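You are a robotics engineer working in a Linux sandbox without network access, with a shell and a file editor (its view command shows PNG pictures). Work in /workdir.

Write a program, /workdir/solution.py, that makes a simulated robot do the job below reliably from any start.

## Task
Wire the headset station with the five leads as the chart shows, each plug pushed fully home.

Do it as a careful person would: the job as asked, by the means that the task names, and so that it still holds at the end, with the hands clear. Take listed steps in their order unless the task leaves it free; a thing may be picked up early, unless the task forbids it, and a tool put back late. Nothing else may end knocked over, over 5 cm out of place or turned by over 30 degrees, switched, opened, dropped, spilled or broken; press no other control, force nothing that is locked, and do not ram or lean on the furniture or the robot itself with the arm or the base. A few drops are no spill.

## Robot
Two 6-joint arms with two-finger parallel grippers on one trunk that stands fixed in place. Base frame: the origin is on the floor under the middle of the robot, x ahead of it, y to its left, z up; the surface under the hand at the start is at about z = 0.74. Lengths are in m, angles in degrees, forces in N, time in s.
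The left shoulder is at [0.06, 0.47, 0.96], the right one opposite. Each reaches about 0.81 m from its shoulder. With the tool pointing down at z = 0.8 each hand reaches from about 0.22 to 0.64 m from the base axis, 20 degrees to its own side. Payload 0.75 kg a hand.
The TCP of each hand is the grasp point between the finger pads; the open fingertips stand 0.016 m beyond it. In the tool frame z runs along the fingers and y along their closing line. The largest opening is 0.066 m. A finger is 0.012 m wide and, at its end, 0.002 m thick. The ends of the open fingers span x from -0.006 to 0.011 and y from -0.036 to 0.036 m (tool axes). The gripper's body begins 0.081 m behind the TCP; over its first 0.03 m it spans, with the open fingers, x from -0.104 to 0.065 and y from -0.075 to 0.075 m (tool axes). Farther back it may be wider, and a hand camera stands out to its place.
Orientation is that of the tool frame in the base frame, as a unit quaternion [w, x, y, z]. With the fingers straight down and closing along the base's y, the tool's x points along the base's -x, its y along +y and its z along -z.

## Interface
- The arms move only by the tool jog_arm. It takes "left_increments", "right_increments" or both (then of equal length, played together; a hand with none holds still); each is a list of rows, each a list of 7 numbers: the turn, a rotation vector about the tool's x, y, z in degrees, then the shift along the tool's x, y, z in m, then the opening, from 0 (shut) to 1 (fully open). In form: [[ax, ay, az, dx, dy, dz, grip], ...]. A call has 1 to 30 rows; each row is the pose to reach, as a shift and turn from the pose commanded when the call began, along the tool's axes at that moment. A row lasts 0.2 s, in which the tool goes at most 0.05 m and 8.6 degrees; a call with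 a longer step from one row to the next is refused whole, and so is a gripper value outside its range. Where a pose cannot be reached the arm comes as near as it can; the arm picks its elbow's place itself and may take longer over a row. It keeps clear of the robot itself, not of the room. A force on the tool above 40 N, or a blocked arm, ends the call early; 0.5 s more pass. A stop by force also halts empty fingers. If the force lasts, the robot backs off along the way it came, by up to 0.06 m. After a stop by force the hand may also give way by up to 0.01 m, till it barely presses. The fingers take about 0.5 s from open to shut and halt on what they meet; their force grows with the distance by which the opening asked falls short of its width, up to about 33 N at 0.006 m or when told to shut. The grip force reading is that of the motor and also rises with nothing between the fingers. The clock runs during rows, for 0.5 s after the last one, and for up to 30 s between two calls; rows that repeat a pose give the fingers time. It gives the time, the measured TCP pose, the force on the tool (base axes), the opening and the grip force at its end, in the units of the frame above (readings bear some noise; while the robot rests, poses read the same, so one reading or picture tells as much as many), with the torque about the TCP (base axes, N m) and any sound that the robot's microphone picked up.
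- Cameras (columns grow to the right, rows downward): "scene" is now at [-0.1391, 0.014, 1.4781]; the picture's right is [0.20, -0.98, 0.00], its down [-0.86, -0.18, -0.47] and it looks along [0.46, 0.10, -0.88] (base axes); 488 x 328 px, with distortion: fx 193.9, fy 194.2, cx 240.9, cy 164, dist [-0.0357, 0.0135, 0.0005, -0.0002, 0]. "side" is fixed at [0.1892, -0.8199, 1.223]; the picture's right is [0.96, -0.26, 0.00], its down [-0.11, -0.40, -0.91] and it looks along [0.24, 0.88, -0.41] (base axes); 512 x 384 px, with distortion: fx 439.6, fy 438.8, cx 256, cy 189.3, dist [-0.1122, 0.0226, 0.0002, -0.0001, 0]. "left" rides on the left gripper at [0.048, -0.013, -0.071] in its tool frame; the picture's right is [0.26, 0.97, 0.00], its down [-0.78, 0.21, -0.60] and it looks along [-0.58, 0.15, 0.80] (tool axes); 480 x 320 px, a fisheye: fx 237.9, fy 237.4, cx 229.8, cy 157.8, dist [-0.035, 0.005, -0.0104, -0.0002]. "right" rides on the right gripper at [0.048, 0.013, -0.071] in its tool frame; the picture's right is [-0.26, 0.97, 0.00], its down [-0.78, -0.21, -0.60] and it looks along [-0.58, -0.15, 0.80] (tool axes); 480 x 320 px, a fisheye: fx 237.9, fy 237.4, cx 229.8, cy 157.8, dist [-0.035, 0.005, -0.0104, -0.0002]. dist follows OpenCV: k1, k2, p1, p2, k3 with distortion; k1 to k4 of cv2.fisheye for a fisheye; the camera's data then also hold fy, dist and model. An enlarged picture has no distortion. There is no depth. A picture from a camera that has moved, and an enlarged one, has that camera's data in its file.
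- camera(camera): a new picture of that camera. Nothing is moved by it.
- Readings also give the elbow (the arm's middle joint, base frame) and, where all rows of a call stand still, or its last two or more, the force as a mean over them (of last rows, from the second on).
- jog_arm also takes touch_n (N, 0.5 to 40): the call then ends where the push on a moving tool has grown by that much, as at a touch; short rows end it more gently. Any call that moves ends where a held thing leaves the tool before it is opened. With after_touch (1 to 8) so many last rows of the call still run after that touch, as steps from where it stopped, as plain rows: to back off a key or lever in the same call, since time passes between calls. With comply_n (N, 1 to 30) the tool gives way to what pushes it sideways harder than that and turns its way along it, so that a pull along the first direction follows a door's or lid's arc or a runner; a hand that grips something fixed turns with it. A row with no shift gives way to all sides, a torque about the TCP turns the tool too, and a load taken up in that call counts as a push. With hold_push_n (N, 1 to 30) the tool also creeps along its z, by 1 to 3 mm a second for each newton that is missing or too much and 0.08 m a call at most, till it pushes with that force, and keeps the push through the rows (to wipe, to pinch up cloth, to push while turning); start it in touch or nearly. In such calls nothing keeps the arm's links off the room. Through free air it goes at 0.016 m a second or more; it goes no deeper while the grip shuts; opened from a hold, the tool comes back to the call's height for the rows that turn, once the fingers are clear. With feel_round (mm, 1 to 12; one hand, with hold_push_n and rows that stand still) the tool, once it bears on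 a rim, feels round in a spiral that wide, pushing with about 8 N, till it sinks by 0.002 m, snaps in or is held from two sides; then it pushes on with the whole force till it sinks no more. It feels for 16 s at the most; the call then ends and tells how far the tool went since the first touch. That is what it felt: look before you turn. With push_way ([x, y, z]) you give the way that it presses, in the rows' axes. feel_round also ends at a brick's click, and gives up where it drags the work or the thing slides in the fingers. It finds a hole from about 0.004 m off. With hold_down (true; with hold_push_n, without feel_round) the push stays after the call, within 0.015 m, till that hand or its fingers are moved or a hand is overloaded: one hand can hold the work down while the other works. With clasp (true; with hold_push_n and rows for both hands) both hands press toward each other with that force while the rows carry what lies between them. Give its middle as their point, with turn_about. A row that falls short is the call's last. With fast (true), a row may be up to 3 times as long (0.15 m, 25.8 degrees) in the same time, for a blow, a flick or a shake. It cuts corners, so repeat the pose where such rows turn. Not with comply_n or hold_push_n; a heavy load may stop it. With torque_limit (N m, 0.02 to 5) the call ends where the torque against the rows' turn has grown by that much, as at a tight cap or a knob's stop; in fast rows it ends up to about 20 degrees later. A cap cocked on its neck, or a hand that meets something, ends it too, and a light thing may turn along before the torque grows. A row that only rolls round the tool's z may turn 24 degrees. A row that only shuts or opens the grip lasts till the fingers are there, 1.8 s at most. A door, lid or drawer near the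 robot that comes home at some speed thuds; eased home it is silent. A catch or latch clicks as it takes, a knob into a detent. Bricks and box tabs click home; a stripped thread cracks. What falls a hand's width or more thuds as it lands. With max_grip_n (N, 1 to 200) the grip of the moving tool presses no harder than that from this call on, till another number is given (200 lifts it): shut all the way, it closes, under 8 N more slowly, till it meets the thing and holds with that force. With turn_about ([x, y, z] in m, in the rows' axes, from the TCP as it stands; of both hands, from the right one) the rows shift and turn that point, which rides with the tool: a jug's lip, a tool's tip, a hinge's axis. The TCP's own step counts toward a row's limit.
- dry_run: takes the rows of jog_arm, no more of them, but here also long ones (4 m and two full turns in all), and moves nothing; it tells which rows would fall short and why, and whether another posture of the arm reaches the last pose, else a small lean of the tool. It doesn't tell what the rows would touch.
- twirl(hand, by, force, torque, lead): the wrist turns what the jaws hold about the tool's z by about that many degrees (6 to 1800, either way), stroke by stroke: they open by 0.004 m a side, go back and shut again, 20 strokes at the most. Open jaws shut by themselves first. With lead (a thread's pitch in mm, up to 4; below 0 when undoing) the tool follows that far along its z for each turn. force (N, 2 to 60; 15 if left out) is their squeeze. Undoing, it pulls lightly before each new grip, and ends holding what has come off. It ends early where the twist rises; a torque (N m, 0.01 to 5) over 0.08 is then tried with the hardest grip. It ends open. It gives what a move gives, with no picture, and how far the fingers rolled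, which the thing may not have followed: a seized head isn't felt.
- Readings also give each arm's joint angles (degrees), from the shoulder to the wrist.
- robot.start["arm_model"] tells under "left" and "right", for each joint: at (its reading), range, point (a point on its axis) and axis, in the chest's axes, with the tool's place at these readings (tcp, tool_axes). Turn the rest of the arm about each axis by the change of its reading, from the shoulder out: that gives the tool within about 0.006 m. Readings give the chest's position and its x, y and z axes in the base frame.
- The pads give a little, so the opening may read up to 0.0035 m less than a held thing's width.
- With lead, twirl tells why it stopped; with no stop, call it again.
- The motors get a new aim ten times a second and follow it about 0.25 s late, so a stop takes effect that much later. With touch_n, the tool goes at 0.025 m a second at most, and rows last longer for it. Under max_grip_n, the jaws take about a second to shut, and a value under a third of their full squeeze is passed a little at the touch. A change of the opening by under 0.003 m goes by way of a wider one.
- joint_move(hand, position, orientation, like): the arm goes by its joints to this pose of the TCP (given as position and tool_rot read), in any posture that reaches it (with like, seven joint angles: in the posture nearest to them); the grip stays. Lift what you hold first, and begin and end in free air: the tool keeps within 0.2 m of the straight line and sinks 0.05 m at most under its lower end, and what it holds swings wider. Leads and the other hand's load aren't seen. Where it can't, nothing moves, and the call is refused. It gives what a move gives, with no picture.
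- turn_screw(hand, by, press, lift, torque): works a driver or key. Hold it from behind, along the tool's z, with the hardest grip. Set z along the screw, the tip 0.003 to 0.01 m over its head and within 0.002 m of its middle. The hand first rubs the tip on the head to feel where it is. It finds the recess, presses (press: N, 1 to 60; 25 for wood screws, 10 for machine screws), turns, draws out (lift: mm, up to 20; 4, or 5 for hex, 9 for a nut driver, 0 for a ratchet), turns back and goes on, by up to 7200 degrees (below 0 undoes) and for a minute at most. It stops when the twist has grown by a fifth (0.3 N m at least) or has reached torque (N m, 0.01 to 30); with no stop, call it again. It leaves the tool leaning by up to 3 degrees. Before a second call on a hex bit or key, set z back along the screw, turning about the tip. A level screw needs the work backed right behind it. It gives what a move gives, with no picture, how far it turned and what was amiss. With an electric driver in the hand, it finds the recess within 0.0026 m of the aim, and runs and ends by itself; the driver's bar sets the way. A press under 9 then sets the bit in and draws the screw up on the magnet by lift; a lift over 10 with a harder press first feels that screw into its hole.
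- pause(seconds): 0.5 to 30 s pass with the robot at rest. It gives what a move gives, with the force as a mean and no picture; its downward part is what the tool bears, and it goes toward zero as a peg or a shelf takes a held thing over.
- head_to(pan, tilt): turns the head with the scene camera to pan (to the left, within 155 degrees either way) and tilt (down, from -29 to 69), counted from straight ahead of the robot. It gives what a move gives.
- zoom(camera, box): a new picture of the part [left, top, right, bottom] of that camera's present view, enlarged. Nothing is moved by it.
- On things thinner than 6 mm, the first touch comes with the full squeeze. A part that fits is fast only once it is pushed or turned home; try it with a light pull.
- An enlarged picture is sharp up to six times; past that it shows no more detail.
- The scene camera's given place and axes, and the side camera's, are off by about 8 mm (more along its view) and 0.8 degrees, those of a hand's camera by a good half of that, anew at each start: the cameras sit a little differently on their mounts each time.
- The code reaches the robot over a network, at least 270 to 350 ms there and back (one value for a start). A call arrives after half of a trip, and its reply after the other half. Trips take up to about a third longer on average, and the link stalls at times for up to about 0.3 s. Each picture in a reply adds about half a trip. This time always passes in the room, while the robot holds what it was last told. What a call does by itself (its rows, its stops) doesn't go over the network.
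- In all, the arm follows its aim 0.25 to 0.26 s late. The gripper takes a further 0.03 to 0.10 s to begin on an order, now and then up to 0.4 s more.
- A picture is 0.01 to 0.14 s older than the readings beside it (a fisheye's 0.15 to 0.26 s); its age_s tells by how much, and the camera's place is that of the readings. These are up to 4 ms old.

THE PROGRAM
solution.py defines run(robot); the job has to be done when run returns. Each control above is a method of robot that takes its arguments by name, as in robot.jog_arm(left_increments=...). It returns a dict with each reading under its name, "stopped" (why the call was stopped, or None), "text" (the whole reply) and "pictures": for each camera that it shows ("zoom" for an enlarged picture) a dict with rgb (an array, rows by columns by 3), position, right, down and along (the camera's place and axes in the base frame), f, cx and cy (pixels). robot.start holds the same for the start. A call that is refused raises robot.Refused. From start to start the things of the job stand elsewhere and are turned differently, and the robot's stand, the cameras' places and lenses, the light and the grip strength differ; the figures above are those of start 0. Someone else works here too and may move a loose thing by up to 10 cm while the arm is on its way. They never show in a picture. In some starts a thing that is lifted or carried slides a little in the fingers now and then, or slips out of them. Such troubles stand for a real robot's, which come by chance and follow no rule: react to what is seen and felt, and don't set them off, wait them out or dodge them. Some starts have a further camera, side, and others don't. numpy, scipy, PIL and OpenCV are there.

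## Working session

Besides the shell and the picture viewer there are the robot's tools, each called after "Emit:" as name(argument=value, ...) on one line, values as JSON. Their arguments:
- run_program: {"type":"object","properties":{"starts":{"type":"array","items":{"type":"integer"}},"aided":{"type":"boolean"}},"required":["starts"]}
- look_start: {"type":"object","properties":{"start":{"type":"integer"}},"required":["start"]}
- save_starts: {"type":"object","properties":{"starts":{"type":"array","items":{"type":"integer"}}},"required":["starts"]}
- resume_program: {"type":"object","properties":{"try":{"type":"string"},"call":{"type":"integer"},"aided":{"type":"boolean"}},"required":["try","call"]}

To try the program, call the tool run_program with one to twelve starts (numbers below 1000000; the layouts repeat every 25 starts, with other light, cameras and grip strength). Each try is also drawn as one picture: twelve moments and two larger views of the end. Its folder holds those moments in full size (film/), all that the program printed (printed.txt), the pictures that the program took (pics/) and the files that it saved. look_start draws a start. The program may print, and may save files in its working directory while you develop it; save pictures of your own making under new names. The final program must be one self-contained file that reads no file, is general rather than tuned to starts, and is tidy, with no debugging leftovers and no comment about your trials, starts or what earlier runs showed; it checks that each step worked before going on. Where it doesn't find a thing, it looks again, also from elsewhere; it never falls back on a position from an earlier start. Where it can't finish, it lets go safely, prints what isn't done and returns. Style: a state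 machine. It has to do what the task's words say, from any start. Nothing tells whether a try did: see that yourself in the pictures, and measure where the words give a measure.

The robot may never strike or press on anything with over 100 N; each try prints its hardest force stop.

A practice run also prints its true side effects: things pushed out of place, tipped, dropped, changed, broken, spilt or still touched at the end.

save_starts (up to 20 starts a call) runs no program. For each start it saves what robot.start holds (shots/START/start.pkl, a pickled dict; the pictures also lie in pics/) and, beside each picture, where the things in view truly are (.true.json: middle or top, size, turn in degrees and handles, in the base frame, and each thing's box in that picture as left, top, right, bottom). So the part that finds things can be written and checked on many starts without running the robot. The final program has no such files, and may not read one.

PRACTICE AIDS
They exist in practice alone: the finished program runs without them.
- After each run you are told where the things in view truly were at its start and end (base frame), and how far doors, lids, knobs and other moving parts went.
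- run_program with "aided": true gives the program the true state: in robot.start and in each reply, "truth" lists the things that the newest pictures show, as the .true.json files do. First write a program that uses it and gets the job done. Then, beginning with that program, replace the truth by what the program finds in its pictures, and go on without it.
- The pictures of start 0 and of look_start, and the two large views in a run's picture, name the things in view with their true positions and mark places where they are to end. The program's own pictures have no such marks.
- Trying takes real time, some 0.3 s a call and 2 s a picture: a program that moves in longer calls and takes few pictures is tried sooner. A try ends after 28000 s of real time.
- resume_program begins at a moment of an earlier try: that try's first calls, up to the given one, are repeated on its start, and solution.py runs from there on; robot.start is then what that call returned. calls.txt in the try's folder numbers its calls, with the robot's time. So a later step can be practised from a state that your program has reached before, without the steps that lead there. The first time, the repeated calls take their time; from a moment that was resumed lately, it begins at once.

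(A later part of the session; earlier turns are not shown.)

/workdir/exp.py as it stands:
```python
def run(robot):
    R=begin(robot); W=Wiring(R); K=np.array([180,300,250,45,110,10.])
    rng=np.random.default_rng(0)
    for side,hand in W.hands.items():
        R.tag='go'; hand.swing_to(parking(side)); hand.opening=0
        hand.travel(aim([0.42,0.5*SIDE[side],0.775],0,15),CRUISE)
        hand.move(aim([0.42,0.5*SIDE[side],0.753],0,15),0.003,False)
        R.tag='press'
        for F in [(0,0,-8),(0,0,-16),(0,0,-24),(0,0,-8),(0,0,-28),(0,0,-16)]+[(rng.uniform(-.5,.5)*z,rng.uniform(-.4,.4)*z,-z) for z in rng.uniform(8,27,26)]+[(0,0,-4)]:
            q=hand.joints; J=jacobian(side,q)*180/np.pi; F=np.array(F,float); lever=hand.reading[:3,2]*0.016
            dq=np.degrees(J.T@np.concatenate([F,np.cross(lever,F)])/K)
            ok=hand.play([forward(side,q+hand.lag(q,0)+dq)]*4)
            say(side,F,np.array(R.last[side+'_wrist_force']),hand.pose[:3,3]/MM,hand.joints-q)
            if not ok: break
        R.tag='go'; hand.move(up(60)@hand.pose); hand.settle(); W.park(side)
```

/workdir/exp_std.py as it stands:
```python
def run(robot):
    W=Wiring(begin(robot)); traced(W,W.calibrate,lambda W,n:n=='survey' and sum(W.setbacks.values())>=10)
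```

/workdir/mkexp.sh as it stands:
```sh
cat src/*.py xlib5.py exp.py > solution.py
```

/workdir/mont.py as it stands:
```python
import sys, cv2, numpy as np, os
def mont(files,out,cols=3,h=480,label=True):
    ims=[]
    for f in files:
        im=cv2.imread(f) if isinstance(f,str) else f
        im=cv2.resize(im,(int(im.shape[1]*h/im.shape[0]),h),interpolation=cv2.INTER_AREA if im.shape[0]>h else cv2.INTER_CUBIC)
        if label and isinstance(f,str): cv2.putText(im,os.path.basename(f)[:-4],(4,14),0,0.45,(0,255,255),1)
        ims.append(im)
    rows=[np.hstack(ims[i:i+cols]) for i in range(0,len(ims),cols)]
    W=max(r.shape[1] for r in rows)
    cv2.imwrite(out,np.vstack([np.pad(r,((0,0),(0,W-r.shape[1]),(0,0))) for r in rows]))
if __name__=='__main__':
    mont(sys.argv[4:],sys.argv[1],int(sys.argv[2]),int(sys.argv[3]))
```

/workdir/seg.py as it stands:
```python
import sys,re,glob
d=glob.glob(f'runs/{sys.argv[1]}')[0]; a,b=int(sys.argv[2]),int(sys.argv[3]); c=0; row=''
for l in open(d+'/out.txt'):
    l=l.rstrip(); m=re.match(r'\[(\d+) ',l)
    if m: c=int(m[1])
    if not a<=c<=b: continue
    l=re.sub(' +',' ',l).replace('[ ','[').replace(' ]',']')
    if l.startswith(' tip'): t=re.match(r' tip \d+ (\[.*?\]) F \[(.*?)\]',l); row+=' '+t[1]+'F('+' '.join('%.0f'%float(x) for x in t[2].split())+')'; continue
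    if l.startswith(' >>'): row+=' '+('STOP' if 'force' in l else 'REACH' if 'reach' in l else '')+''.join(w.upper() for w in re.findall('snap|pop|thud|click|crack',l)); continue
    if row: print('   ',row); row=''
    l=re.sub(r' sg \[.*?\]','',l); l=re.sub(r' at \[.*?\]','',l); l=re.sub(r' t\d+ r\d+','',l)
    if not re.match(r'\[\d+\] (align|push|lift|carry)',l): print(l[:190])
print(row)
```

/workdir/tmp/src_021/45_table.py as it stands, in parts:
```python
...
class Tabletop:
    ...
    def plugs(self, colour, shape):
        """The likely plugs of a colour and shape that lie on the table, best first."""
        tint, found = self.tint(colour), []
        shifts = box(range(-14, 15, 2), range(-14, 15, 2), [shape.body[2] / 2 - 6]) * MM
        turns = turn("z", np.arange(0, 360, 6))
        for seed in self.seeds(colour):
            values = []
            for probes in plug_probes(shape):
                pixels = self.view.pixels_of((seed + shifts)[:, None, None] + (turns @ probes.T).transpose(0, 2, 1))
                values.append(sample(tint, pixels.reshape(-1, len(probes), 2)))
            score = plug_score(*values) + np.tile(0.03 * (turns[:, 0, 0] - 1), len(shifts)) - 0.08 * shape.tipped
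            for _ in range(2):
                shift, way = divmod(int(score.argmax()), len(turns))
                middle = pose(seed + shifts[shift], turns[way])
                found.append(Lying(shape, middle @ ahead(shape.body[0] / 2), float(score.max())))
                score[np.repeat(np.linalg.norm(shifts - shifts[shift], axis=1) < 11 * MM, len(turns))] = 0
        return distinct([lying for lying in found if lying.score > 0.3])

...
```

```bash
cd /workdir && python3 seg.py 021_start0 108 125 | cut -c1-230; python3 seg.py 021_start0 194 219 | cut -c1-230; python3 mont.py tmp/m.png 4 480 runs/021_start5/v/145*_o.jpg runs/021_start5/v/146*_o.jpg runs/021_start5/v/150*_o.jpg runs/021_start5/v/154*_o.jpg $(grep "lying .* NO" runs/021_start0/out.txt | awk '{printf "runs/021_start0/v/%03d*plug.jpg runs/021_start0/v/%03d*_o.jpg ",$2,$2}')
```

```text
[109] choose
 loose yellow RJ45(424 -88 0 0.99) RJ45(421 -134 0 0.98)
 loose black HDMI*(399 200 138 0.66) HDMI*(411 156 -36 0.66)
 loose red barrel(471 -285 -12 1.00) barrel(459 -330 -18 0.99)
 loose blue USB-A(359 385 36 0.99) USB-A(364 352 -6 0.99)
 order ('red', 'yellow', 'black', 'blue')
[109] sight_socket black lead, mini computer VIDEO Hold(side='left', tilt=12, back=0.55) cost 0.79 spot [330. 155.] lying [424.1 146.4 750.5] -36 TIPPED WAY red
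[109] sight_plug
 lying 33 NO HDMI* 0.66 [424.1 146.4 750.5 0. 0. -36.] true black plug d[-99.2 20. 4.5] yaw -8 tilt 89 | HDMI:0.33>0.00 HDMI:0.33>0.24 HDMI*:0.51>0.00 HDMI*:0.48>0.00
!! black lead, mini computer VIDEO: no such plug where it seemed to lie
[111] survey
[114] choose
 loose yellow RJ45(424 -88 0 0.99) RJ45(421 -134 0 0.99)
 loose black HDMI*(408 187 -54 0.66) HDMI*(457 125 -48 0.60)
 loose red barrel(471 -285 -12 1.00) barrel(457 -330 -12 0.98)
 loose blue USB-A(359 385 36 0.99) USB-A(364 352 -6 1.00)
 order ('yellow', 'black', 'red', 'blue')
[114] sight_socket red lead, link unit DC Hold(side='right', tilt=9, back=0.55) cost 1.14 spot [465. -430.] lying [471.6 -333.2 745.9] -12 WAY yellow
[114] sight_plug
 lying 36 OK barrel 0.95 [485.3 -336.6 747.4 0. 0. -13.3] true red plug d[5.7 0.8 1.4] yaw 1 tilt 90 | barrel:0.98>0.95 barrel:0.97>0.96 barrel:1.00>0.95
[116] grasp red lead, link unit DC Hold(side='right', tilt=9, back=0.55) cost 0.78 spot [465. -430.] lying [485.3 -336.6 747.4] -13 WAY yellow
 move 117 r err [-1. 1. -0.1] [-0.2 0.2 0.] F [-2.5 -1.2 -1.4] w 38.0
 lying 37 OK barrel 0.95 [484.4 -336.3 746.3 0. 0. -13.1] true red plug d[4.8 1.1 0.3] yaw 1 tilt 90 | barrel:0.95>0.95 barrel:1.00>0.95
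 gaps [[10.9, 0.0], [10.9, 0.04]]
 move 119 r err [-0.9 -0.4 -1.] [0. 0.1 0.] F [-2.5 -0.1 -2.1] w 22.0
 move 120 r err [-0.1 -0.3 0.4] [0. -0.1 -0.] F [-3.4 -1.6 -2.2] w 22.0
[122] put_down
 move 123 r err [-0.4 0.9 -1.] [0. 0.1 0.1] F [3.5 1.9 -1.9] w 10.4
 move 124 r err [-0.2 -1. 0.8] [0.1 -0.2 0.2] F [-3.1 -1.2 -1.] w 10.4
 move 126 r err [2.1 0.7 1.9] [-0.2 -0.2 -0.1] F [8.3 1.7 -1.6] w 19.4

[194] choose
 loose black HDMI*(399 200 138 0.66) HDMI*(415 154 -36 0.66)
 loose red barrel(452 -429 0 1.00) barrel(440 -461 -42 0.99)
 loose blue USB-A(359 385 36 0.99) USB-A(364 352 -6 1.00)
 order ('black', 'red', 'blue')
[194] sight_socket black lead, mini computer VIDEO Hold(side='left', tilt=12, back=0.55) cost 1.12 spot [345. -55.] lying [428.1 144.4 750.5] -36 TIPPED
[194] sight_plug
 lying 58 NO HDMI* 0.66 [428.1 144.4 750.5 0. 0. -36.] true black plug d[-95.2 18. 4.5] yaw -8 tilt 89 | HDMI:0.32>0.00 HDMI:0.37>0.00 HDMI*:0.53>0.26 HDMI*:0.54>0.00
!! black lead, mini computer VIDEO: no such plug where it seemed to lie
[196] survey
[199] choose
 loose black HDMI*(408 187 -54 0.66) HDMI*(435 143 -42 0.62)
 loose red barrel(452 -429 0 1.00) barrel(440 -461 -42 0.99)
 loose blue USB-A(359 385 36 0.99) USB-A(364 352 -6 1.00)
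 order ('black', 'red', 'blue')
[199] sight_socket black lead, mini computer VIDEO Hold(side='left', tilt=15, back=0.55) cost 1.09 spot [360. -55.] lying [447.3 131.8 750.5] -42 TIPPED
[199] sight_plug
 lying 61 OK HDMI 0.85 [520.4 96. 748.3 0. 0. -30.8] true black plug d[2.3 -10.6 3.3] yaw -4 tilt 90 | HDMI:0.62>0.85 HDMI:0.61>0.00 HDMI*:0.50>0.00 HDMI*:0.54>0.00
[201] grasp black lead, mini computer VIDEO Hold(side='left', tilt=18, back=1.65) cost 2.12 spot [405. -85.] lying [520.4 96. 748.3] -31
 move 202 l err [-0.3 1.3 0.] [-0.1 0. 0.2] F [-1.7 1.6 0.] w 46.9
 lying 62 OK HDMI 0.64 [523.8 99.1 744.1 0. 0. -31.1] true black plug d[5.7 -7.4 -0.9] yaw -4 tilt 90 | HDMI:0.85>0.63 HDMI:0.67>0.64
 gaps [[9.0, 0.0], [9.0, 0.0]]
 move 204 l err [0.2 -1.3 -0.1] [-0.1 -0.1 0.] F [1.3 -0.5 -1.5] w 17.9
 move 205 l err [-1.7 -0. 2.2] [0.1 0.1 0.1] F [-4.3 1.8 1.9] w 18.1
 move 206 l err [1. -1.5 2.4] [0. -0.3 -0.2] F [3.8 -2.6 -0.3] w 17.9
[208] put_down
 move 209 l err [0.1 1.4 1.1] [-0.1 0. -0.3] F [1.9 -2.1 -1.4] w 4.2
 move 210 l err [0.4 -1.2 -0.6] [-0. -0.1 -0.] F [6.1 -11.6 1.5] w 4.0
 move 212 l err [0.1 -0.1 1.9] [-0. -0.2 0.1] F [1.8 -2.2 -0.2] w 12.9
[212] survey
[215] choose
 loose black HDMI(502 128 -6 0.81) HDMI(382 -62 -60 0.84)
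 loose red barrel(452 -429 0 1.00) barrel(440 -461 -42 0.99)
 loose blue USB-A(359 385 36 0.99) USB-A(364 352 -6 1.00)
 order ('black', 'red', 'blue')
[215] sight_socket black lead, link unit VIDEO Hold(side='left', tilt=42, back=0.75) cost 1.90 spot None lying [517.9 126. 745.6] -6
 face 65 link unit VIDEO 1.00 618 d [-2.1 -9.7 2.8 0.5 0. -1.9]
[217] sight_plug
 lying 66 OK HDMI 0.83 [532.8 123.3 742. 0. 0. -7.4] true black plug d[8.6 -3.6 -4.] yaw -3 tilt 89 | HDMI:0.34>0.00 HDMI:0.85>0.83 HDMI*:0.40>0.00 HDMI*:0.63>0.38
[219] grasp black lead, link unit VIDEO Hold(side='left', tilt=42, back=0.55) cost 1.16 spot None lying [532.8 123.3 742.] -7
 move 220 l err [-0.2 -1.1 0.8] [0.3 0.1 -0.1] F [1.3 -0.5 -0.8] w 46.9
 lying 67 OK HDMI 0.63 [530.9 121.4 746.8 0. 0. -7.2] true black plug d[6.7 -5.6 0.8] yaw -3 tilt 89 | HDMI:0.83>0.63 HDMI:0.67>0.29
 gaps [[15.5, 0.03], [15.5, 0.0]]
 move 222 l err [2.4 -0.7 0.9] [0. -0.1 -0.4] F [2.3 -1.9 -2.1] w 31.0
 move 223 l err [0.2 -0.4 2.8] [0.2 0. 0.3] F [-1.6 3. 0.] w 31.0
 move 224 l err [1. -0.4 2.7] [0.2 -0.2 0.1] F [1.8 -0.8 -0.8] w 31.0
```

View /workdir/tmp/m.png

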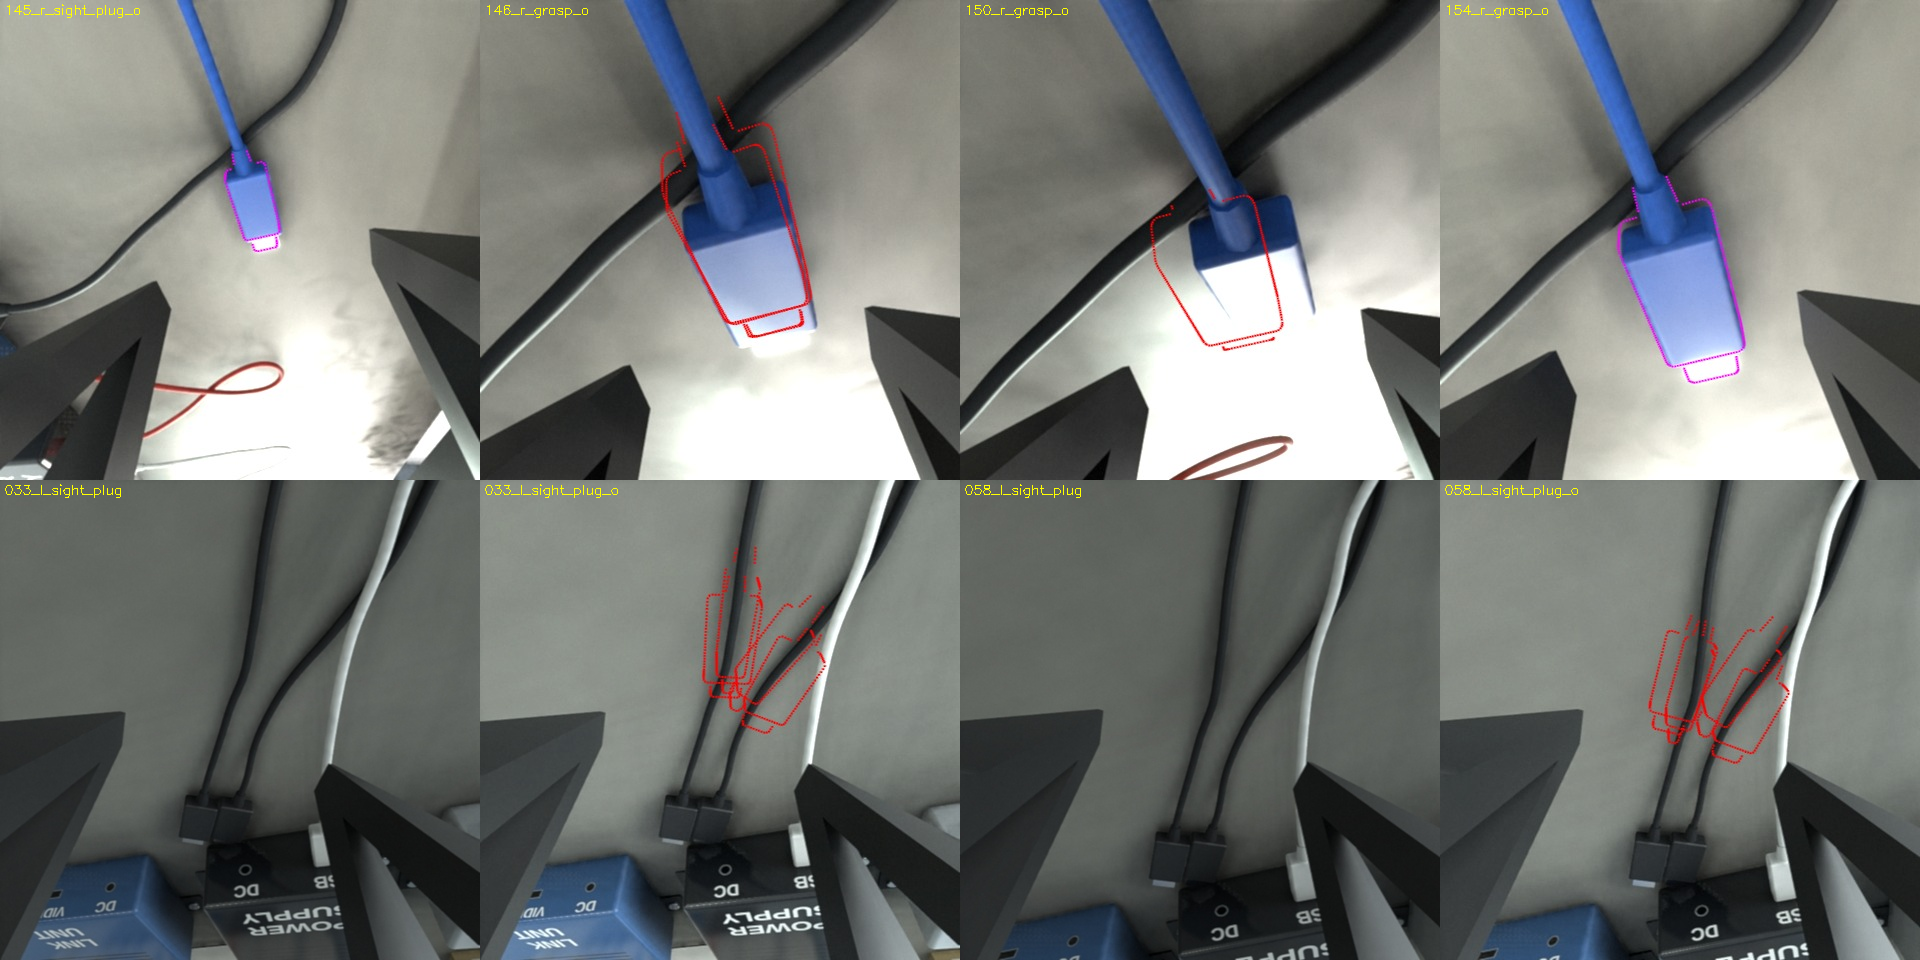

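```bash
cd /workdir && sed -i 's/- 0.08 \* shape.tipped/- 0.18 * shape.tipped/' src/45_table.py && cp exp_std.py exp.py && sh mkexp.sh && python3 -c "import solution"
```

```text
(no output)
```

Emit:
run_program(starts=[1,2,7,14], aided=true)

```text
start 1: the program ran to its end; ended at 996 s after 399 calls; force stops 0; side effects: none; picture: runs/023_start1/film.png
truly, at the start (base frame, m): white lead middle [0.409, 0.163, 0.743]; white plug middle [0.511, 0.162, 0.744], turned -104.0 degrees; white plug middle [0.503, 0.114, 0.745], turned -104.0 degrees; red lead middle [0.32, -0.145, 0.743]; red plug middle [0.425, -0.141, 0.746], turned -101.0 degrees; red plug middle [0.416, -0.188, 0.746], turned -101.0 degrees; black lead middle [0.364, 0.277, 0.743]; black plug middle [0.483, 0.286, 0.745], turned -97.0 degrees; black plug middle [0.477, 0.239, 0.745], turned -97.0 degrees; blue lead middle [0.403, 0.463, 0.743]; blue plug middle [0.508, 0.464, 0.745], turned -103.0 degrees; blue plug middle [0.497, 0.417, 0.745], turned -103.0 degrees; yellow lead middle [0.327, 0.018, 0.743]; yellow plug middle [0.419, 0.068, 0.746], turned -75.0 degrees; yellow plug middle [0.432, 0.021, 0.746], turned -75.0 degrees
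truly, at the end (base frame, m): white lead middle [0.42, 0.396, 0.757]; white plug middle [0.519, 0.454, 0.768], turned -88.0 degrees; white plug middle [0.518, 0.341, 0.769], turned -90.0 degrees; red lead middle [0.419, 0.24, 0.757]; red plug middle [0.519, 0.289, 0.769], turned -90.0 degrees; red plug middle [0.519, 0.19, 0.769], turned -90.0 degrees; black lead middle [0.412, 0.04, 0.756]; black plug middle [0.518, 0.14, 0.769], turned -89.0 degrees; black plug middle [0.518, -0.059, 0.769], turned -90.0 degrees; blue lead middle [0.418, 0.042, 0.756]; blue plug middle [0.518, 0.09, 0.768], turned -90.0 degrees; blue plug middle [0.519, -0.007, 0.769], turned -91.0 degrees; yellow lead middle [0.424, -0.171, 0.756]; yellow plug middle [0.523, -0.112, 0.769], turned -90.0 degrees; yellow plug middle [0.522, -0.23, 0.769], turned -90.0 degrees

start 2: the program ran to its end; ended at 1103 s after 420 calls; force stops 0; side effects: none; picture: runs/023_start2/film.png
truly, at the start (base frame, m): white lead middle [0.322, -0.01, 0.744]; white plug middle [0.423, -0.027, 0.744], turned -112.0 degrees; white plug middle [0.408, -0.073, 0.745], turned -114.0 degrees; red lead middle [0.415, -0.265, 0.744]; red plug middle [0.513, -0.304, 0.746], turned -125.0 degrees; red plug middle [0.486, -0.342, 0.746], turned -127.0 degrees; black lead middle [0.303, 0.06, 0.744]; black plug middle [0.417, 0.104, 0.745], turned -79.0 degrees; black plug middle [0.42, 0.059, 0.745], turned -81.0 degrees; blue lead middle [0.356, 0.176, 0.743]; blue plug middle [0.451, 0.222, 0.745], turned -77.0 degrees; blue plug middle [0.462, 0.175, 0.745], turned -77.0 degrees; yellow lead middle [0.378, -0.215, 0.744]; yellow plug middle [0.458, -0.148, 0.746], turned -63.0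 degrees; yellow plug middle [0.481, -0.19, 0.747], turned -65.0 degrees; wiring chart middle [0.793, -0.081, 0.873], turned -86.0 degrees
truly, at the end (base frame, m): white lead middle [0.42, 0.191, 0.755]; white plug middle [0.518, 0.252, 0.766], turned -80.0 degrees; white plug middle [0.518, 0.141, 0.768], turned -89.0 degrees; red lead middle [0.422, 0.029, 0.758]; red plug middle [0.52, -0.01, 0.768], turned 91.0 degrees; red plug middle [0.52, 0.088, 0.768], turned -83.0 degrees; black lead middle [0.387, 0.23, 0.743]; black plug middle [0.498, 0.255, 0.745], turned -89.0 degrees; black plug middle [0.506, 0.225, 0.745], turned -97.0 degrees; blue lead middle [0.418, -0.157, 0.756]; blue plug middle [0.519, -0.11, 0.769], turned -89.0 degrees; blue plug middle [0.518, -0.207, 0.768], turned -92.0 degrees; yellow lead middle [0.423, -0.366, 0.755]; yellow plug middle [0.522, -0.312, 0.768], turned -90.0 degrees; yellow plug middle [0.523, -0.429, 0.768], turned -93.0 degrees; cable tie box middle [0.81, 0.34, 0.77], turned -84.0 degrees
blue lead, link unit USB: the fingers don't get down beside the plug
blue lead, link unit USB: the plug is no longer to be seen
white lead, charger INPUT: the plug has swivelled in the fingers
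black lead, link unit VIDEO: the fingers don't get down beside the plug
black lead, mini computer VIDEO: no such plug where it seemed to lie
black lead, link unit VIDEO: no such plug where it seemed to lie
black lead, link unit VIDEO: no plug to be had in the views so far
black lead, mini computer VIDEO: no such plug where it seemed to lie
black lead, mini computer VIDEO: no such plug where it seemed to lie
black lead, link unit VIDEO: the fingers have not shut on the plug alone

start 7: the program ran to its end; ended at 1080 s after 429 calls; force stops 0; side effects: none; picture: runs/023_start7/film.png
truly, at the start (base frame, m): white lead middle [0.403, -0.004, 0.743]; white plug middle [0.499, -0.035, 0.744], turned -121.0 degrees; white plug middle [0.48, -0.079, 0.745], turned -123.0 degrees; red lead middle [0.409, -0.367, 0.743]; red plug middle [0.496, -0.307, 0.746], turned -69.0 degrees; red plug middle [0.513, -0.352, 0.746], turned -69.0 degrees; black lead middle [0.375, 0.101, 0.743]; black plug middle [0.491, 0.123, 0.745], turned -87.0 degrees; black plug middle [0.493, 0.081, 0.745], turned -91.0 degrees; blue lead middle [0.397, 0.226, 0.743]; blue plug middle [0.484, 0.286, 0.745], turned -68.0 degrees; blue plug middle [0.502, 0.241, 0.745], turned -68.0 degrees; yellow lead middle [0.369, -0.202, 0.743]; yellow plug middle [0.472, -0.185, 0.746], turned -94.0 degrees; yellow plug middle [0.469, -0.233, 0.746], turned -94.0 degrees
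truly, at the end (base frame, m): white lead middle [0.42, 0.2, 0.755]; white plug middle [0.518, 0.254, 0.768], turned -87.0 degrees; white plug middle [0.518, 0.143, 0.768], turned -94.0 degrees; red lead middle [0.422, 0.027, 0.755]; red plug middle [0.52, 0.089, 0.768], turned -90.0 degrees; red plug middle [0.52, -0.01, 0.768], turned -90.0 degrees; black lead middle [0.405, 0.021, 0.748]; black plug middle [0.51, 0.091, 0.745], turned -88.0 degrees; black plug middle [0.518, -0.06, 0.769], turned -90.0 degrees; blue lead middle [0.418, -0.156, 0.757]; blue plug middle [0.518, -0.11, 0.769], turned -90.0 degrees; blue plug middle [0.518, -0.208, 0.768], turned -90.0 degrees; yellow lead middle [0.423, -0.371, 0.755]; yellow plug middle [0.522, -0.312, 0.768], turned -90.0 degrees; yellow plug middle [0.522, -0.43, 0.768], turned -90.0 degrees; wiring chart middle [0.78, -0.014, 0.873], turned -88.0 degrees
black lead, link unit VIDEO: no such plug where it seemed to lie
black lead, link unit VIDEO: no plug to be had in the views so far
black lead, mini computer VIDEO: no such plug where it seemed to lie
black lead, link unit VIDEO: no such plug where it seemed to lie
black lead, link unit VIDEO: no plug to be had in the views so far
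black lead, mini computer VIDEO: no plug to be had in the views so far
black lead, mini computer VIDEO: no such plug where it seemed to lie
black lead, mini computer VIDEO: no plug to be had in the views so far
black lead, mini computer VIDEO: no such plug where it seemed to lie
black lead, mini computer VIDEO: no plug to be had in the views so far
black lead, mini computer VIDEO: no such plug where it seemed to lie

start 14: the program ran to its end; ended at 1074 s after 429 calls; force stops 0; side effects: none; picture: runs/023_start14/film.png
truly, at the start (base frame, m): white lead middle [0.396, 0.012, 0.742]; white plug middle [0.477, 0.081, 0.744], turned -82.0 degrees; white plug middle [0.487, 0.034, 0.745], turned -82.0 degrees; red lead middle [0.416, -0.309, 0.743]; red plug middle [0.508, -0.258, 0.746], turned -74.0 degrees; red plug middle [0.521, -0.305, 0.746], turned -74.0 degrees; black lead middle [0.276, 0.106, 0.743]; black plug middle [0.393, 0.082, 0.745], turned -113.0 degrees; black plug middle [0.374, 0.038, 0.745], turned -113.0 degrees; blue lead middle [0.286, 0.231, 0.743]; blue plug middle [0.383, 0.27, 0.745], turned -81.0 degrees; blue plug middle [0.391, 0.223, 0.745], turned -81.0 degrees; yellow lead middle [0.328, -0.233, 0.743]; yellow plug middle [0.414, -0.171, 0.746], turned -68.0 degrees; yellow plug middle [0.432, -0.216, 0.746], turned -68.0 degrees
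truly, at the end (base frame, m): white lead middle [0.426, 0.23, 0.757]; white plug middle [0.519, 0.305, 0.768], turned -89.0 degrees; white plug middle [0.519, 0.191, 0.769], turned -90.0 degrees; red lead middle [0.428, 0.092, 0.759]; red plug middle [0.519, 0.041, 0.769], turned -93.0 degrees; red plug middle [0.52, 0.139, 0.768], turned -90.0 degrees; black lead middle [0.412, -0.11, 0.755]; black plug middle [0.518, -0.011, 0.769], turned -86.0 degrees; black plug middle [0.519, -0.209, 0.768], turned -92.0 degrees; blue lead middle [0.418, -0.112, 0.755]; blue plug middle [0.518, -0.061, 0.768], turned -87.0 degrees; blue plug middle [0.518, -0.158, 0.768], turned -90.0 degrees; yellow lead middle [0.423, -0.324, 0.756]; yellow plug middle [0.522, -0.263, 0.769], turned -86.0 degrees; yellow plug middle [0.522, -0.38, 0.768], turned -89.0 degrees
```

```bash
cd /workdir; python3 summ.py 023 -b | sed 's/ g#[0-9]*:[0-9.]*:/ /g' | cut -c1-170; python3 pushes.py 023 -a | awk '{n=gsub(/\) \(/,"&"); printf "%s %s %s %s%s | ", $1,$2,$7,$8,n} END {print ""}'; python3 seg.py 023_start2 0 500 | grep -A4 -B8 swivel | cut -c1-200
```

```text
== runs/023_start1
359: red link DC l 18 0.55 1.15 lying [345 75 746] -93 | p OK 0.3 0.4 -0.2 0.3 -0.3 0.5 -0.3 -0.6 0.2 0.2
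END 399 995.5 1523.7030365467072
== runs/023_start14
72: yellow router LAN r 15 0.55 -0.12 lying [ 445 -214 750 ] 14 | p p OK
183: black link VIDEO r 27 0.55 1.25 lying [396 79 745] 61 | p p OK
386: red link DC l 30 0.55 1.14 lying [371 4 743 ] -110 | p OK 0.3 -0.6 -0.8 0.3 0.5 1.3 0.8 -0.2 1.1 0.1
END 429 1073.7 1604.3866674900055
== runs/023_start2
156: blue link USB r 27 0.55 0.30 lying [375 92 745] 90 |
 !! blue link unit USB: the fingers don't get down beside the plug
168: blue link USB r 39 0.36 0.95 lying [377 91 741] 94 |
 !! blue link unit USB: the plug is no longer to be seen
206: white charger INPUT l 21 0.55 0.68 lying [447 -41 746] -25 | x p x
 !! white charger INPUT: the plug has swivelled in the fingers give_back down
296: black link VIDEO l 18 1.65 4.22 spot [390 -85] lying [531 208 747] -21 |
 !! black link unit VIDEO: the fingers don't get down beside the plug
 !! black mini computer VIDEO: no such plug where it seemed to lie
 !! black link unit VIDEO: no such plug where it seemed to lie search
 !! black link unit VIDEO: no plug to be had in the views so far
 !! black mini computer VIDEO: no such plug where it seemed to lie
383: red link DC r 36 0.55 1.54 lying [ 385 -226 746] -91 | p OK
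 !! black mini computer VIDEO: no such plug where it seemed to lie
412: black link VIDEO l 6 1.65 3.44 spot [360 -70] lying [528 210 747 ] -11 |
 !! black link unit VIDEO: the fingers have not shut on the plug alone
END 420 1102.4 1690.7331380844116
== runs/023_start7
186: white psu USB l 21 0.55 0.34 lying [459 2 747] -61 | p OK
 !! black link unit VIDEO: no such plug where it seemed to lie search
 !! black link unit VIDEO: no plug to be had in the views so far
 !! black mini computer VIDEO: no such plug where it seemed to lie
 !! black link unit VIDEO: no such plug where it seemed to lie search
 !! black link unit VIDEO: no plug to be had in the views so far
344: black link VIDEO r 24 0.55 -0.13 lying [ 351 -104 744] -87 | p OK search
 !! black mini computer VIDEO: no plug to be had in the views so far
 !! black mini computer VIDEO: no such plug where it seemed to lie search
 !! black mini computer VIDEO: no plug to be had in the views so far
 !! black mini computer VIDEO: no such plug where it seemed to lie search
 !! black mini computer VIDEO: no plug to be had in the views so far
 !! black mini computer VIDEO: no such plug where it seemed to lie
END 429 1079.7 1645.4499423503876
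1:277 black n1 OK4 | 1:304 black n1 OK3 | 14:166 black n1 OK4 | 14:195 black n1 --2 | 14:207 black n2 OK4 | 7:355 black n1 OK3 | 1:153 blue n1 OK3 | 1:180 blue n1 OK3 | 14:253 blue n1 OK4 | 14:280 blue n1 OK3 | 2:140 blue n1 OK3 | 2:189 blue n1 OK4 | 7:121 blue n1 OK3 | 7:147 blue n1 OK3 | 1:345 red n1 OK3 | 1:370 red n1 OK3 | 14:372 red n1 OK3 | 14:399 red n1 OK4 | 2:369 red n1 OK3 | 2:394 red n1 OK4 | 7:283 red n1 OK4 | 7:310 red n1 OK3 | 1:210 white n1 OK4 | 14:305 white n1 OK4 | 2:218 white n1 --4 | 2:279 white n1 OK4 | 7:172 white n1 OK3 | 1:236 white n1 OK3 | 14:331 white n1 OK3 | 2:252 white n1 OK3 | 7:197 white n1 OK4 | 1:71 yellow n1 OK4 | 1:97 yellow n1 OK3 | 14:83 yellow n1 --2 | 14:93 yellow n2 OK4 | 14:124 yellow n1 OK4 | 2:69 yellow n1 OK4 | 2:96 yellow n1 OK3 | 7:54 yellow n1 OK3 | 7:79 yellow n1 OK3 | 
 move 210 l err [0.3 -0.6 1.4] [-0. -0.1 -0.2] F [-0.8 2.3 -0.9] w 23.7
 move 211 l err [0.2 -0.6 1.5] [-0. -0.1 -0.2] F [-0.2 0.2 -1.7] w 23.7
 face 62 charger INPUT 0.98 235 d [-0.7 -0.8 -0.6 -0.1 0. -0.]
 held 62 USB-C 0.55 67 d [-1.9 0.2 -0. -0.3 -0.5 0.] NO
 face 63 charger INPUT 0.96 237 d [0.4 1.8 -0.5 0. 0. -0.2]
     [-0.8 0.9 1.6]F(7 -4 -1) [3.2 1. 1.2]F(-7 4 -1) [3.3 -0.3 -0.7]F(-2 -0 -1) [3.9 -0.6 -1.1]F(-13 1 2) [4.1 -0.9 -1.]F(-13 -2 1) [4.3 -0.9 -1.]F(-25 2 1) [4.4 -1.1 -0.9]F(-29 2 1)
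 face 64 charger INPUT 0.98 235 d [-0.5 -2. 0.3 0. 0. -0.]
 held 64 USB-C 0.58 68 d [-0.9 0.9 -1.2 -0.2 -1.4 0.8] NO
!! white lead, charger INPUT: the plug has swivelled in the fingers
[229] give_back
[230] put_down
 move 231 l err [1.6 0.6 0.5] [-0. -0. 0.2] F [3.3 -7.7 -1.1] w 12.4
 move 232 l err [1.8 0. 1.4] [-0.2 0.1 0.1] F [0.7 -0.7 -0.4] w 12.4
```

```bash
cd /workdir && grep -E "loose black|lying .*HDMI|search|!!" runs/023_start7/out.txt | sed 's/  */ /g' | cut -c1-210 | head -36; ls runs/023_start7/v | grep -v "_o\|pkl" | tr '\n' ' ' | sed 's/.jpg//g' | cut -c1-1500
```

```text
 loose black HDMI(483 132 0 0.78) HDMI(485 91 6 0.75)
 loose black HDMI(482 131 0 0.77) HDMI(484 90 0 0.78)
 loose black HDMI(482 132 0 0.77) HDMI(485 90 0 0.77)
 loose black HDMI(483 132 0 0.79) HDMI(484 90 0 0.77)
 loose black HDMI(482 131 0 0.77) HDMI(484 90 0 0.77)
 loose black HDMI(379 72 -96 0.64) HDMI(516 -279 -102 0.58)
 loose black HDMI(482 84 12 0.54) HDMI(516 -279 -102 0.56)
 loose black HDMI(513 251 102 0.59) HDMI(516 -280 -96 0.56)
 loose black HDMI(517 245 120 0.62) HDMI(512 -284 -120 0.55)
 lying 61 NO HDMI 0.62 [508.8 259. 745.6 0. 0. 120. ] true white plug d[ -1. -9.2 -22.4] yaw 117 tilt 90 | 
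!! black lead, link unit VIDEO: no such plug where it seemed to lie
 loose black HDMI(512 -75 -102 0.44) HDMI(518 -280 -96 0.55)
[213 t543 r953] search 
!! black lead, link unit VIDEO: no plug to be had in the views so far
 loose black HDMI(488 92 18 0.59) HDMI*(391 39 102 0.66)
 lying 71 NO HDMI* 0.66 [387.3 55.3 750.5 0. 0. 102. ] true red plug d[67.7 71.2 4.5] yaw -147 tilt 90 | HDMI:0.39>0.38
!! black lead, mini computer VIDEO: no such plug where it seemed to lie
 loose black HDMI(511 252 114 0.57) HDMI(516 -279 -102 0.61)
 lying 74 NO HDMI 0.57 [504.7 266.4 745.6 0. 0. 114. ] true white plug d[ -6.6 -2.6 -22.4] yaw 111 tilt 90 | 
!! black lead, link unit VIDEO: no such plug where it seemed to lie
 loose black HDMI(519 91 -96 0.45) HDMI(518 -280 -96 0.58)
[238 t610 r1046] search 
!! black lead, link unit VIDEO: no plug to be had in the views so far
 loose black HDMI*(335 97 18 0.41) HDMI*(303 90 -6 0.43)
 loose black HDMI(517 244 120 0.59) HDMI(517 -280 -96 0.56)
 loose black HDMI(516 -74 -102 0.60) HDMI(516 -280 -102 0.56)
 loose black HDMI(485 86 12 0.78) HDMI(516 -74 -102 0.61)
 lying 102 OK HDMI 0.62 [514. 89.5 749.1 0. 0. 18.3] true black plug d[2.4 6.4 4.1] yaw 4 tilt 90 | HDMI:0.63>0.62
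 lying 103 OK HDMI 0.56 [514.4 102.7 742. 0. 0. 20.9] true black plug d[ 4.1 -5.1 -3. ] yaw 16 tilt 90 | HDMI:0.62>0.56
 loose black HDMI(346 -83 -108 0.71) HDMI(512 -84 -114 0.62)
 lying 107 OK HDMI 0.90 [ 351.2 -104.5 744.8 14.3 15.2 -85.7] true black plug d[0.3 2. 0.1] yaw 5 tilt 72 | HDMI:0.96>0.90
 lying 108 OK HDMI 0.88 [ 350.2 -106.3 746.7 14.8 15.4 -86.9] true black plug d[-0.4 0.1 2.2] yaw 4 tilt 72 | HDMI:0.90>0.88
 loose black HDMI(516 -280 -102 0.62)
[369 t938 r1522] search 
!! black lead, mini computer VIDEO: no plug to be had in the views so far
 loose black HDMI*(322 28 12 0.64)
001_l_calibrate 002_r_calibrate 003_s_find_devices 004_r_find_devices 005_r_find_devices 006_r_find_devices 007_l_find_devices 008_l_find_devices 009_s_survey 010_s_survey 011_r_sight_plug 012_r_grasp 013_s_survey 014_s_survey 015_r_sight_socket 016_r_sight_plug 017_r_grasp 018_r_align 019_r_align 020_s_survey 021_s_survey 022_r_sight_socket 023_r_sight_plug 024_r_grasp 025_r_align 026_r_align 027_s_survey 028_s_survey 029_l_sight_plug 030_l_grasp 031_s_survey 032_s_survey 033_r_sight_socket 034_r_sight_plug 035_r_grasp 036_r_align 037_r_align 038_s_survey 039_s_survey 040_r_sight_socket 041_r_sight_plug 042_r_grasp 043_r_align 044_r_align 045_s_survey 046_s_survey 047_l_sight_socket 048_l_sight_plug 049_l_grasp 050_l_align 051_l_align 052_s_survey 053_s_survey 054_l_sight_socket 055_l_sight_plug 056_l_grasp 057_l_align 058_l_align 059_s_survey 060_s_survey 061_l_sight_plug 062_s_survey 063_s_survey 064_l_search 065_l_search 066_l_search 067_r_search 068_r_search 069_r_search 070_r_search 071_r_sight_plug 072_s_survey 073_s_survey 074_l_sight_plug 075_s_survey 076_s_survey 077_l_search 078_l_search 079_l_search 080_r_search 081_r_search 082_r_search 083_r_search 084_r_sight_plug 085_r_grasp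 086_s_survey 087_s_survey 088_r_sight_socket 089_r_sight_plug 090_r_grasp 091_r_align 092_r_align 093_s_survey 094_s_survey 095_l_sight_socket 096_l_sight_plug 097_l_grasp 098_l_align 099_l_align 100_s_survey 101_s_survey 102_l_sight_plug 103_l_grasp 104_s_survey 105_s_survey 106_r_sight_s
```

```bash
cd /workdir && python3 - <<'EOF'
import cv2,numpy as np,glob
def L(p,g=1.8): return np.clip(cv2.imread(glob.glob(p)[0]).astype(float)*g,0,255).astype(np.uint8)
a=[cv2.resize(L(p),(716,480),interpolation=cv2.INTER_CUBIC) for p in('runs/023_start7/v/009_s_survey.jpg','runs/023_start7/v/059_s_survey.jpg')]
b=[L(p) for p in('runs/023_start7/v/065_l_search.jpg','runs/023_start7/v/066_l_search.jpg','runs/023_start7/v/102*t_plug.jpg')]
top=np.hstack(a); top=np.pad(top,((0,0),(0,1440-top.shape[1]),(0,0)))
cv2.imwrite('tmp/m.png',np.vstack([top,np.hstack(b)]))
EOF
```

```text
(no output)
```

View /workdir/tmp/m.png

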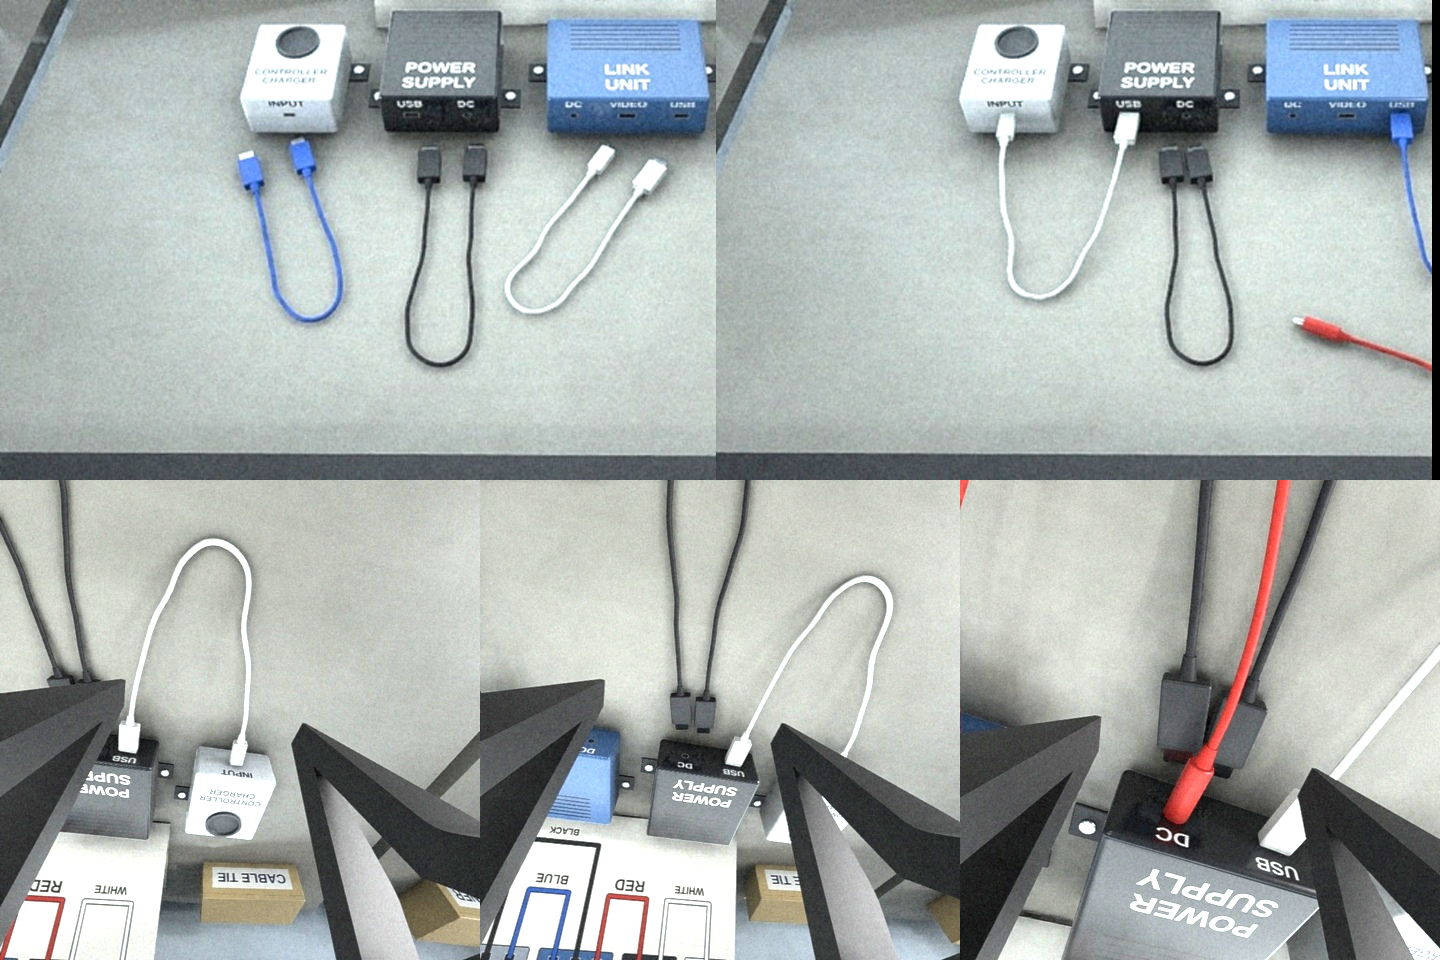

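```bash
cd /workdir && grep -E "order|\] grasp" runs/023_start7/out.txt | sed 's/  */ /g; s/Hold(side=//; s/ lead,//' | cut -c1-150 | head -18; echo; grep -E "order|\] grasp|loose black" runs/023_start2/out.txt | sed 's/  */ /g; s/Hold(side=//; s/ lead,//' | cut -c1-150 | head -36
```

```text
 order ('yellow', 'blue', 'white', 'black', 'red')
[26 t65 r91] grasp red link unit DC 'right', tilt=15, back=1.65) cost 2.00 spot [330. -10.] lying [ 533.2 -340.3 746.6] 26 WAY yellow
 order ('yellow', 'blue', 'white', 'black', 'red')
[43 t114 r179] grasp yellow router LAN 'right', tilt=15, back=0.55) cost -0.08 spot None lying [ 485.7 -228. 748.5] 1
 order ('yellow', 'blue', 'white', 'black', 'red')
[68 t176 r288] grasp yellow mini computer LAN 'right', tilt=15, back=0.55) cost 0.00 spot None lying [ 468.1 -192.5 748.6] 47
 order ('blue', 'white', 'black', 'red')
[93 t236 r402] grasp blue mini computer USB 'left', tilt=21, back=0.55) cost 0.86 spot [390. -70.] lying [519.1 258.5 742.9] 28
 order ('blue', 'white', 'black', 'red')
[110 t286 r486] grasp blue mini computer USB 'right', tilt=18, back=0.75) cost 0.51 spot None lying [380.8 -80.9 744.9] -64
 order ('white', 'black', 'blue', 'red')
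[135 t350 r605] grasp blue link unit USB 'right', tilt=36, back=0.55) cost 0.94 spot None lying [405.8 113.4 748.7] 88
 order ('white', 'black', 'red')
[161 t417 r725] grasp white charger INPUT 'left', tilt=36, back=0.55) cost 0.03 spot None lying [520. -31.4 744.3] -26
 order ('black', 'white', 'red')
[186 t479 r842] grasp white power supply USB 'left', tilt=21, back=0.55) cost 0.34 spot None lying [459.2 2.8 747.8] -61
 order ('black', 'red')
 order ('black', 'red')

 loose black HDMI(406 97 12 0.88) HDMI(410 54 6 0.85)
 order ('yellow', 'blue', 'white', 'black', 'red')
[26 t66 r90] grasp red link unit DC 'right', tilt=27, back=0.55) cost 1.57 spot [ 330. -355.] lying [ 499.5 -356.1 745.5] -40 WAY yellow
 loose black HDMI(407 97 6 0.86) HDMI(410 54 6 0.84)
 order ('yellow', 'blue', 'white', 'black', 'red')
[41 t111 r166] grasp red power supply DC 'right', tilt=30, back=0.55) cost 0.97 spot [ 435. -490.] lying [ 519.4 -314.3 745.7] -29 WAY yellow
 loose black HDMI(407 97 12 0.88) HDMI(410 54 6 0.83)
 order ('yellow', 'blue', 'white', 'black', 'red')
[58 t161 r249] grasp yellow router LAN 'right', tilt=12, back=0.75) cost -0.16 spot None lying [ 499.2 -202.8 748.7] 40
 loose black HDMI(406 97 12 0.88) HDMI(410 54 6 0.85)
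 order ('yellow', 'blue', 'white', 'black', 'red')
[85 t226 r368] grasp yellow mini computer LAN 'right', tilt=18, back=0.55) cost -0.02 spot None lying [ 449.1 -189. 749.8] 62
 loose black HDMI(406 97 12 0.88) HDMI(410 54 6 0.85)
 order ('blue', 'white', 'black', 'red')
[110 t288 r491] grasp blue mini computer USB 'left', tilt=21, back=0.55) cost 1.88 spot [ 330. -100.] lying [495.9 174.5 736.9] 7
 loose black HDMI(407 97 6 0.86) HDMI(410 52 6 0.85)
 order ('blue', 'white', 'black', 'red')
[128 t341 r576] grasp blue mini computer USB 'right', tilt=21, back=0.75) cost 0.92 spot None lying [324.8 -97.5 742. ] -57
 loose black HDMI(413 43 6 0.60) HDMI(357 28 -78 0.65)
 order ('white', 'black', 'blue', 'red')
[156 t412 r710] grasp blue link unit USB 'right', tilt=27, back=0.55) cost 0.30 spot None lying [375.8 92. 745.3] 90
 loose black HDMI(417 43 6 0.56) HDMI(359 34 -78 0.67)
 order ('white', 'black', 'blue', 'red')
[168 t446 r758] grasp blue link unit USB 'right', tilt=39, back=0.36) cost 0.95 spot None lying [377.1 91.4 741.2] 94
 loose black HDMI(417 43 6 0.56) HDMI(359 33 -84 0.66)
 order ('white', 'black', 'blue', 'red')
[177 t477 r800] grasp blue link unit USB 'right', tilt=15, back=0.75) cost 1.01 spot None lying [379.9 92.4 743. ] 93
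 loose black HDMI(415 29 -12 0.67) HDMI(409 9 0 0.54)
 order ('white', 'black', 'red')
[206 t550 r926] grasp white charger INPUT 'left', tilt=21, back=0.55) cost 0.68 spot None lying [447.8 -41.5 746.1] -25
 loose black HDMI(407 158 24 0.85) HDMI(413 119 24 0.83)
 order ('black', 'white', 'red')
[241 t640 r1115] grasp white power supply USB 'left', tilt=21, back=0.55) cost 0.34 spot None lying [418.7 47.2 748. ] 14
 loose black HDMI(495 207 0 0.68) HDMI(516 80 -102 0.53)
 order ('black', 'white', 'red')
[267 t707 r1232] grasp white charger INPUT 'left', tilt=18, back=0.75) cost 0.24 spot None lying [383.5 -14.1 741.8] -112
```

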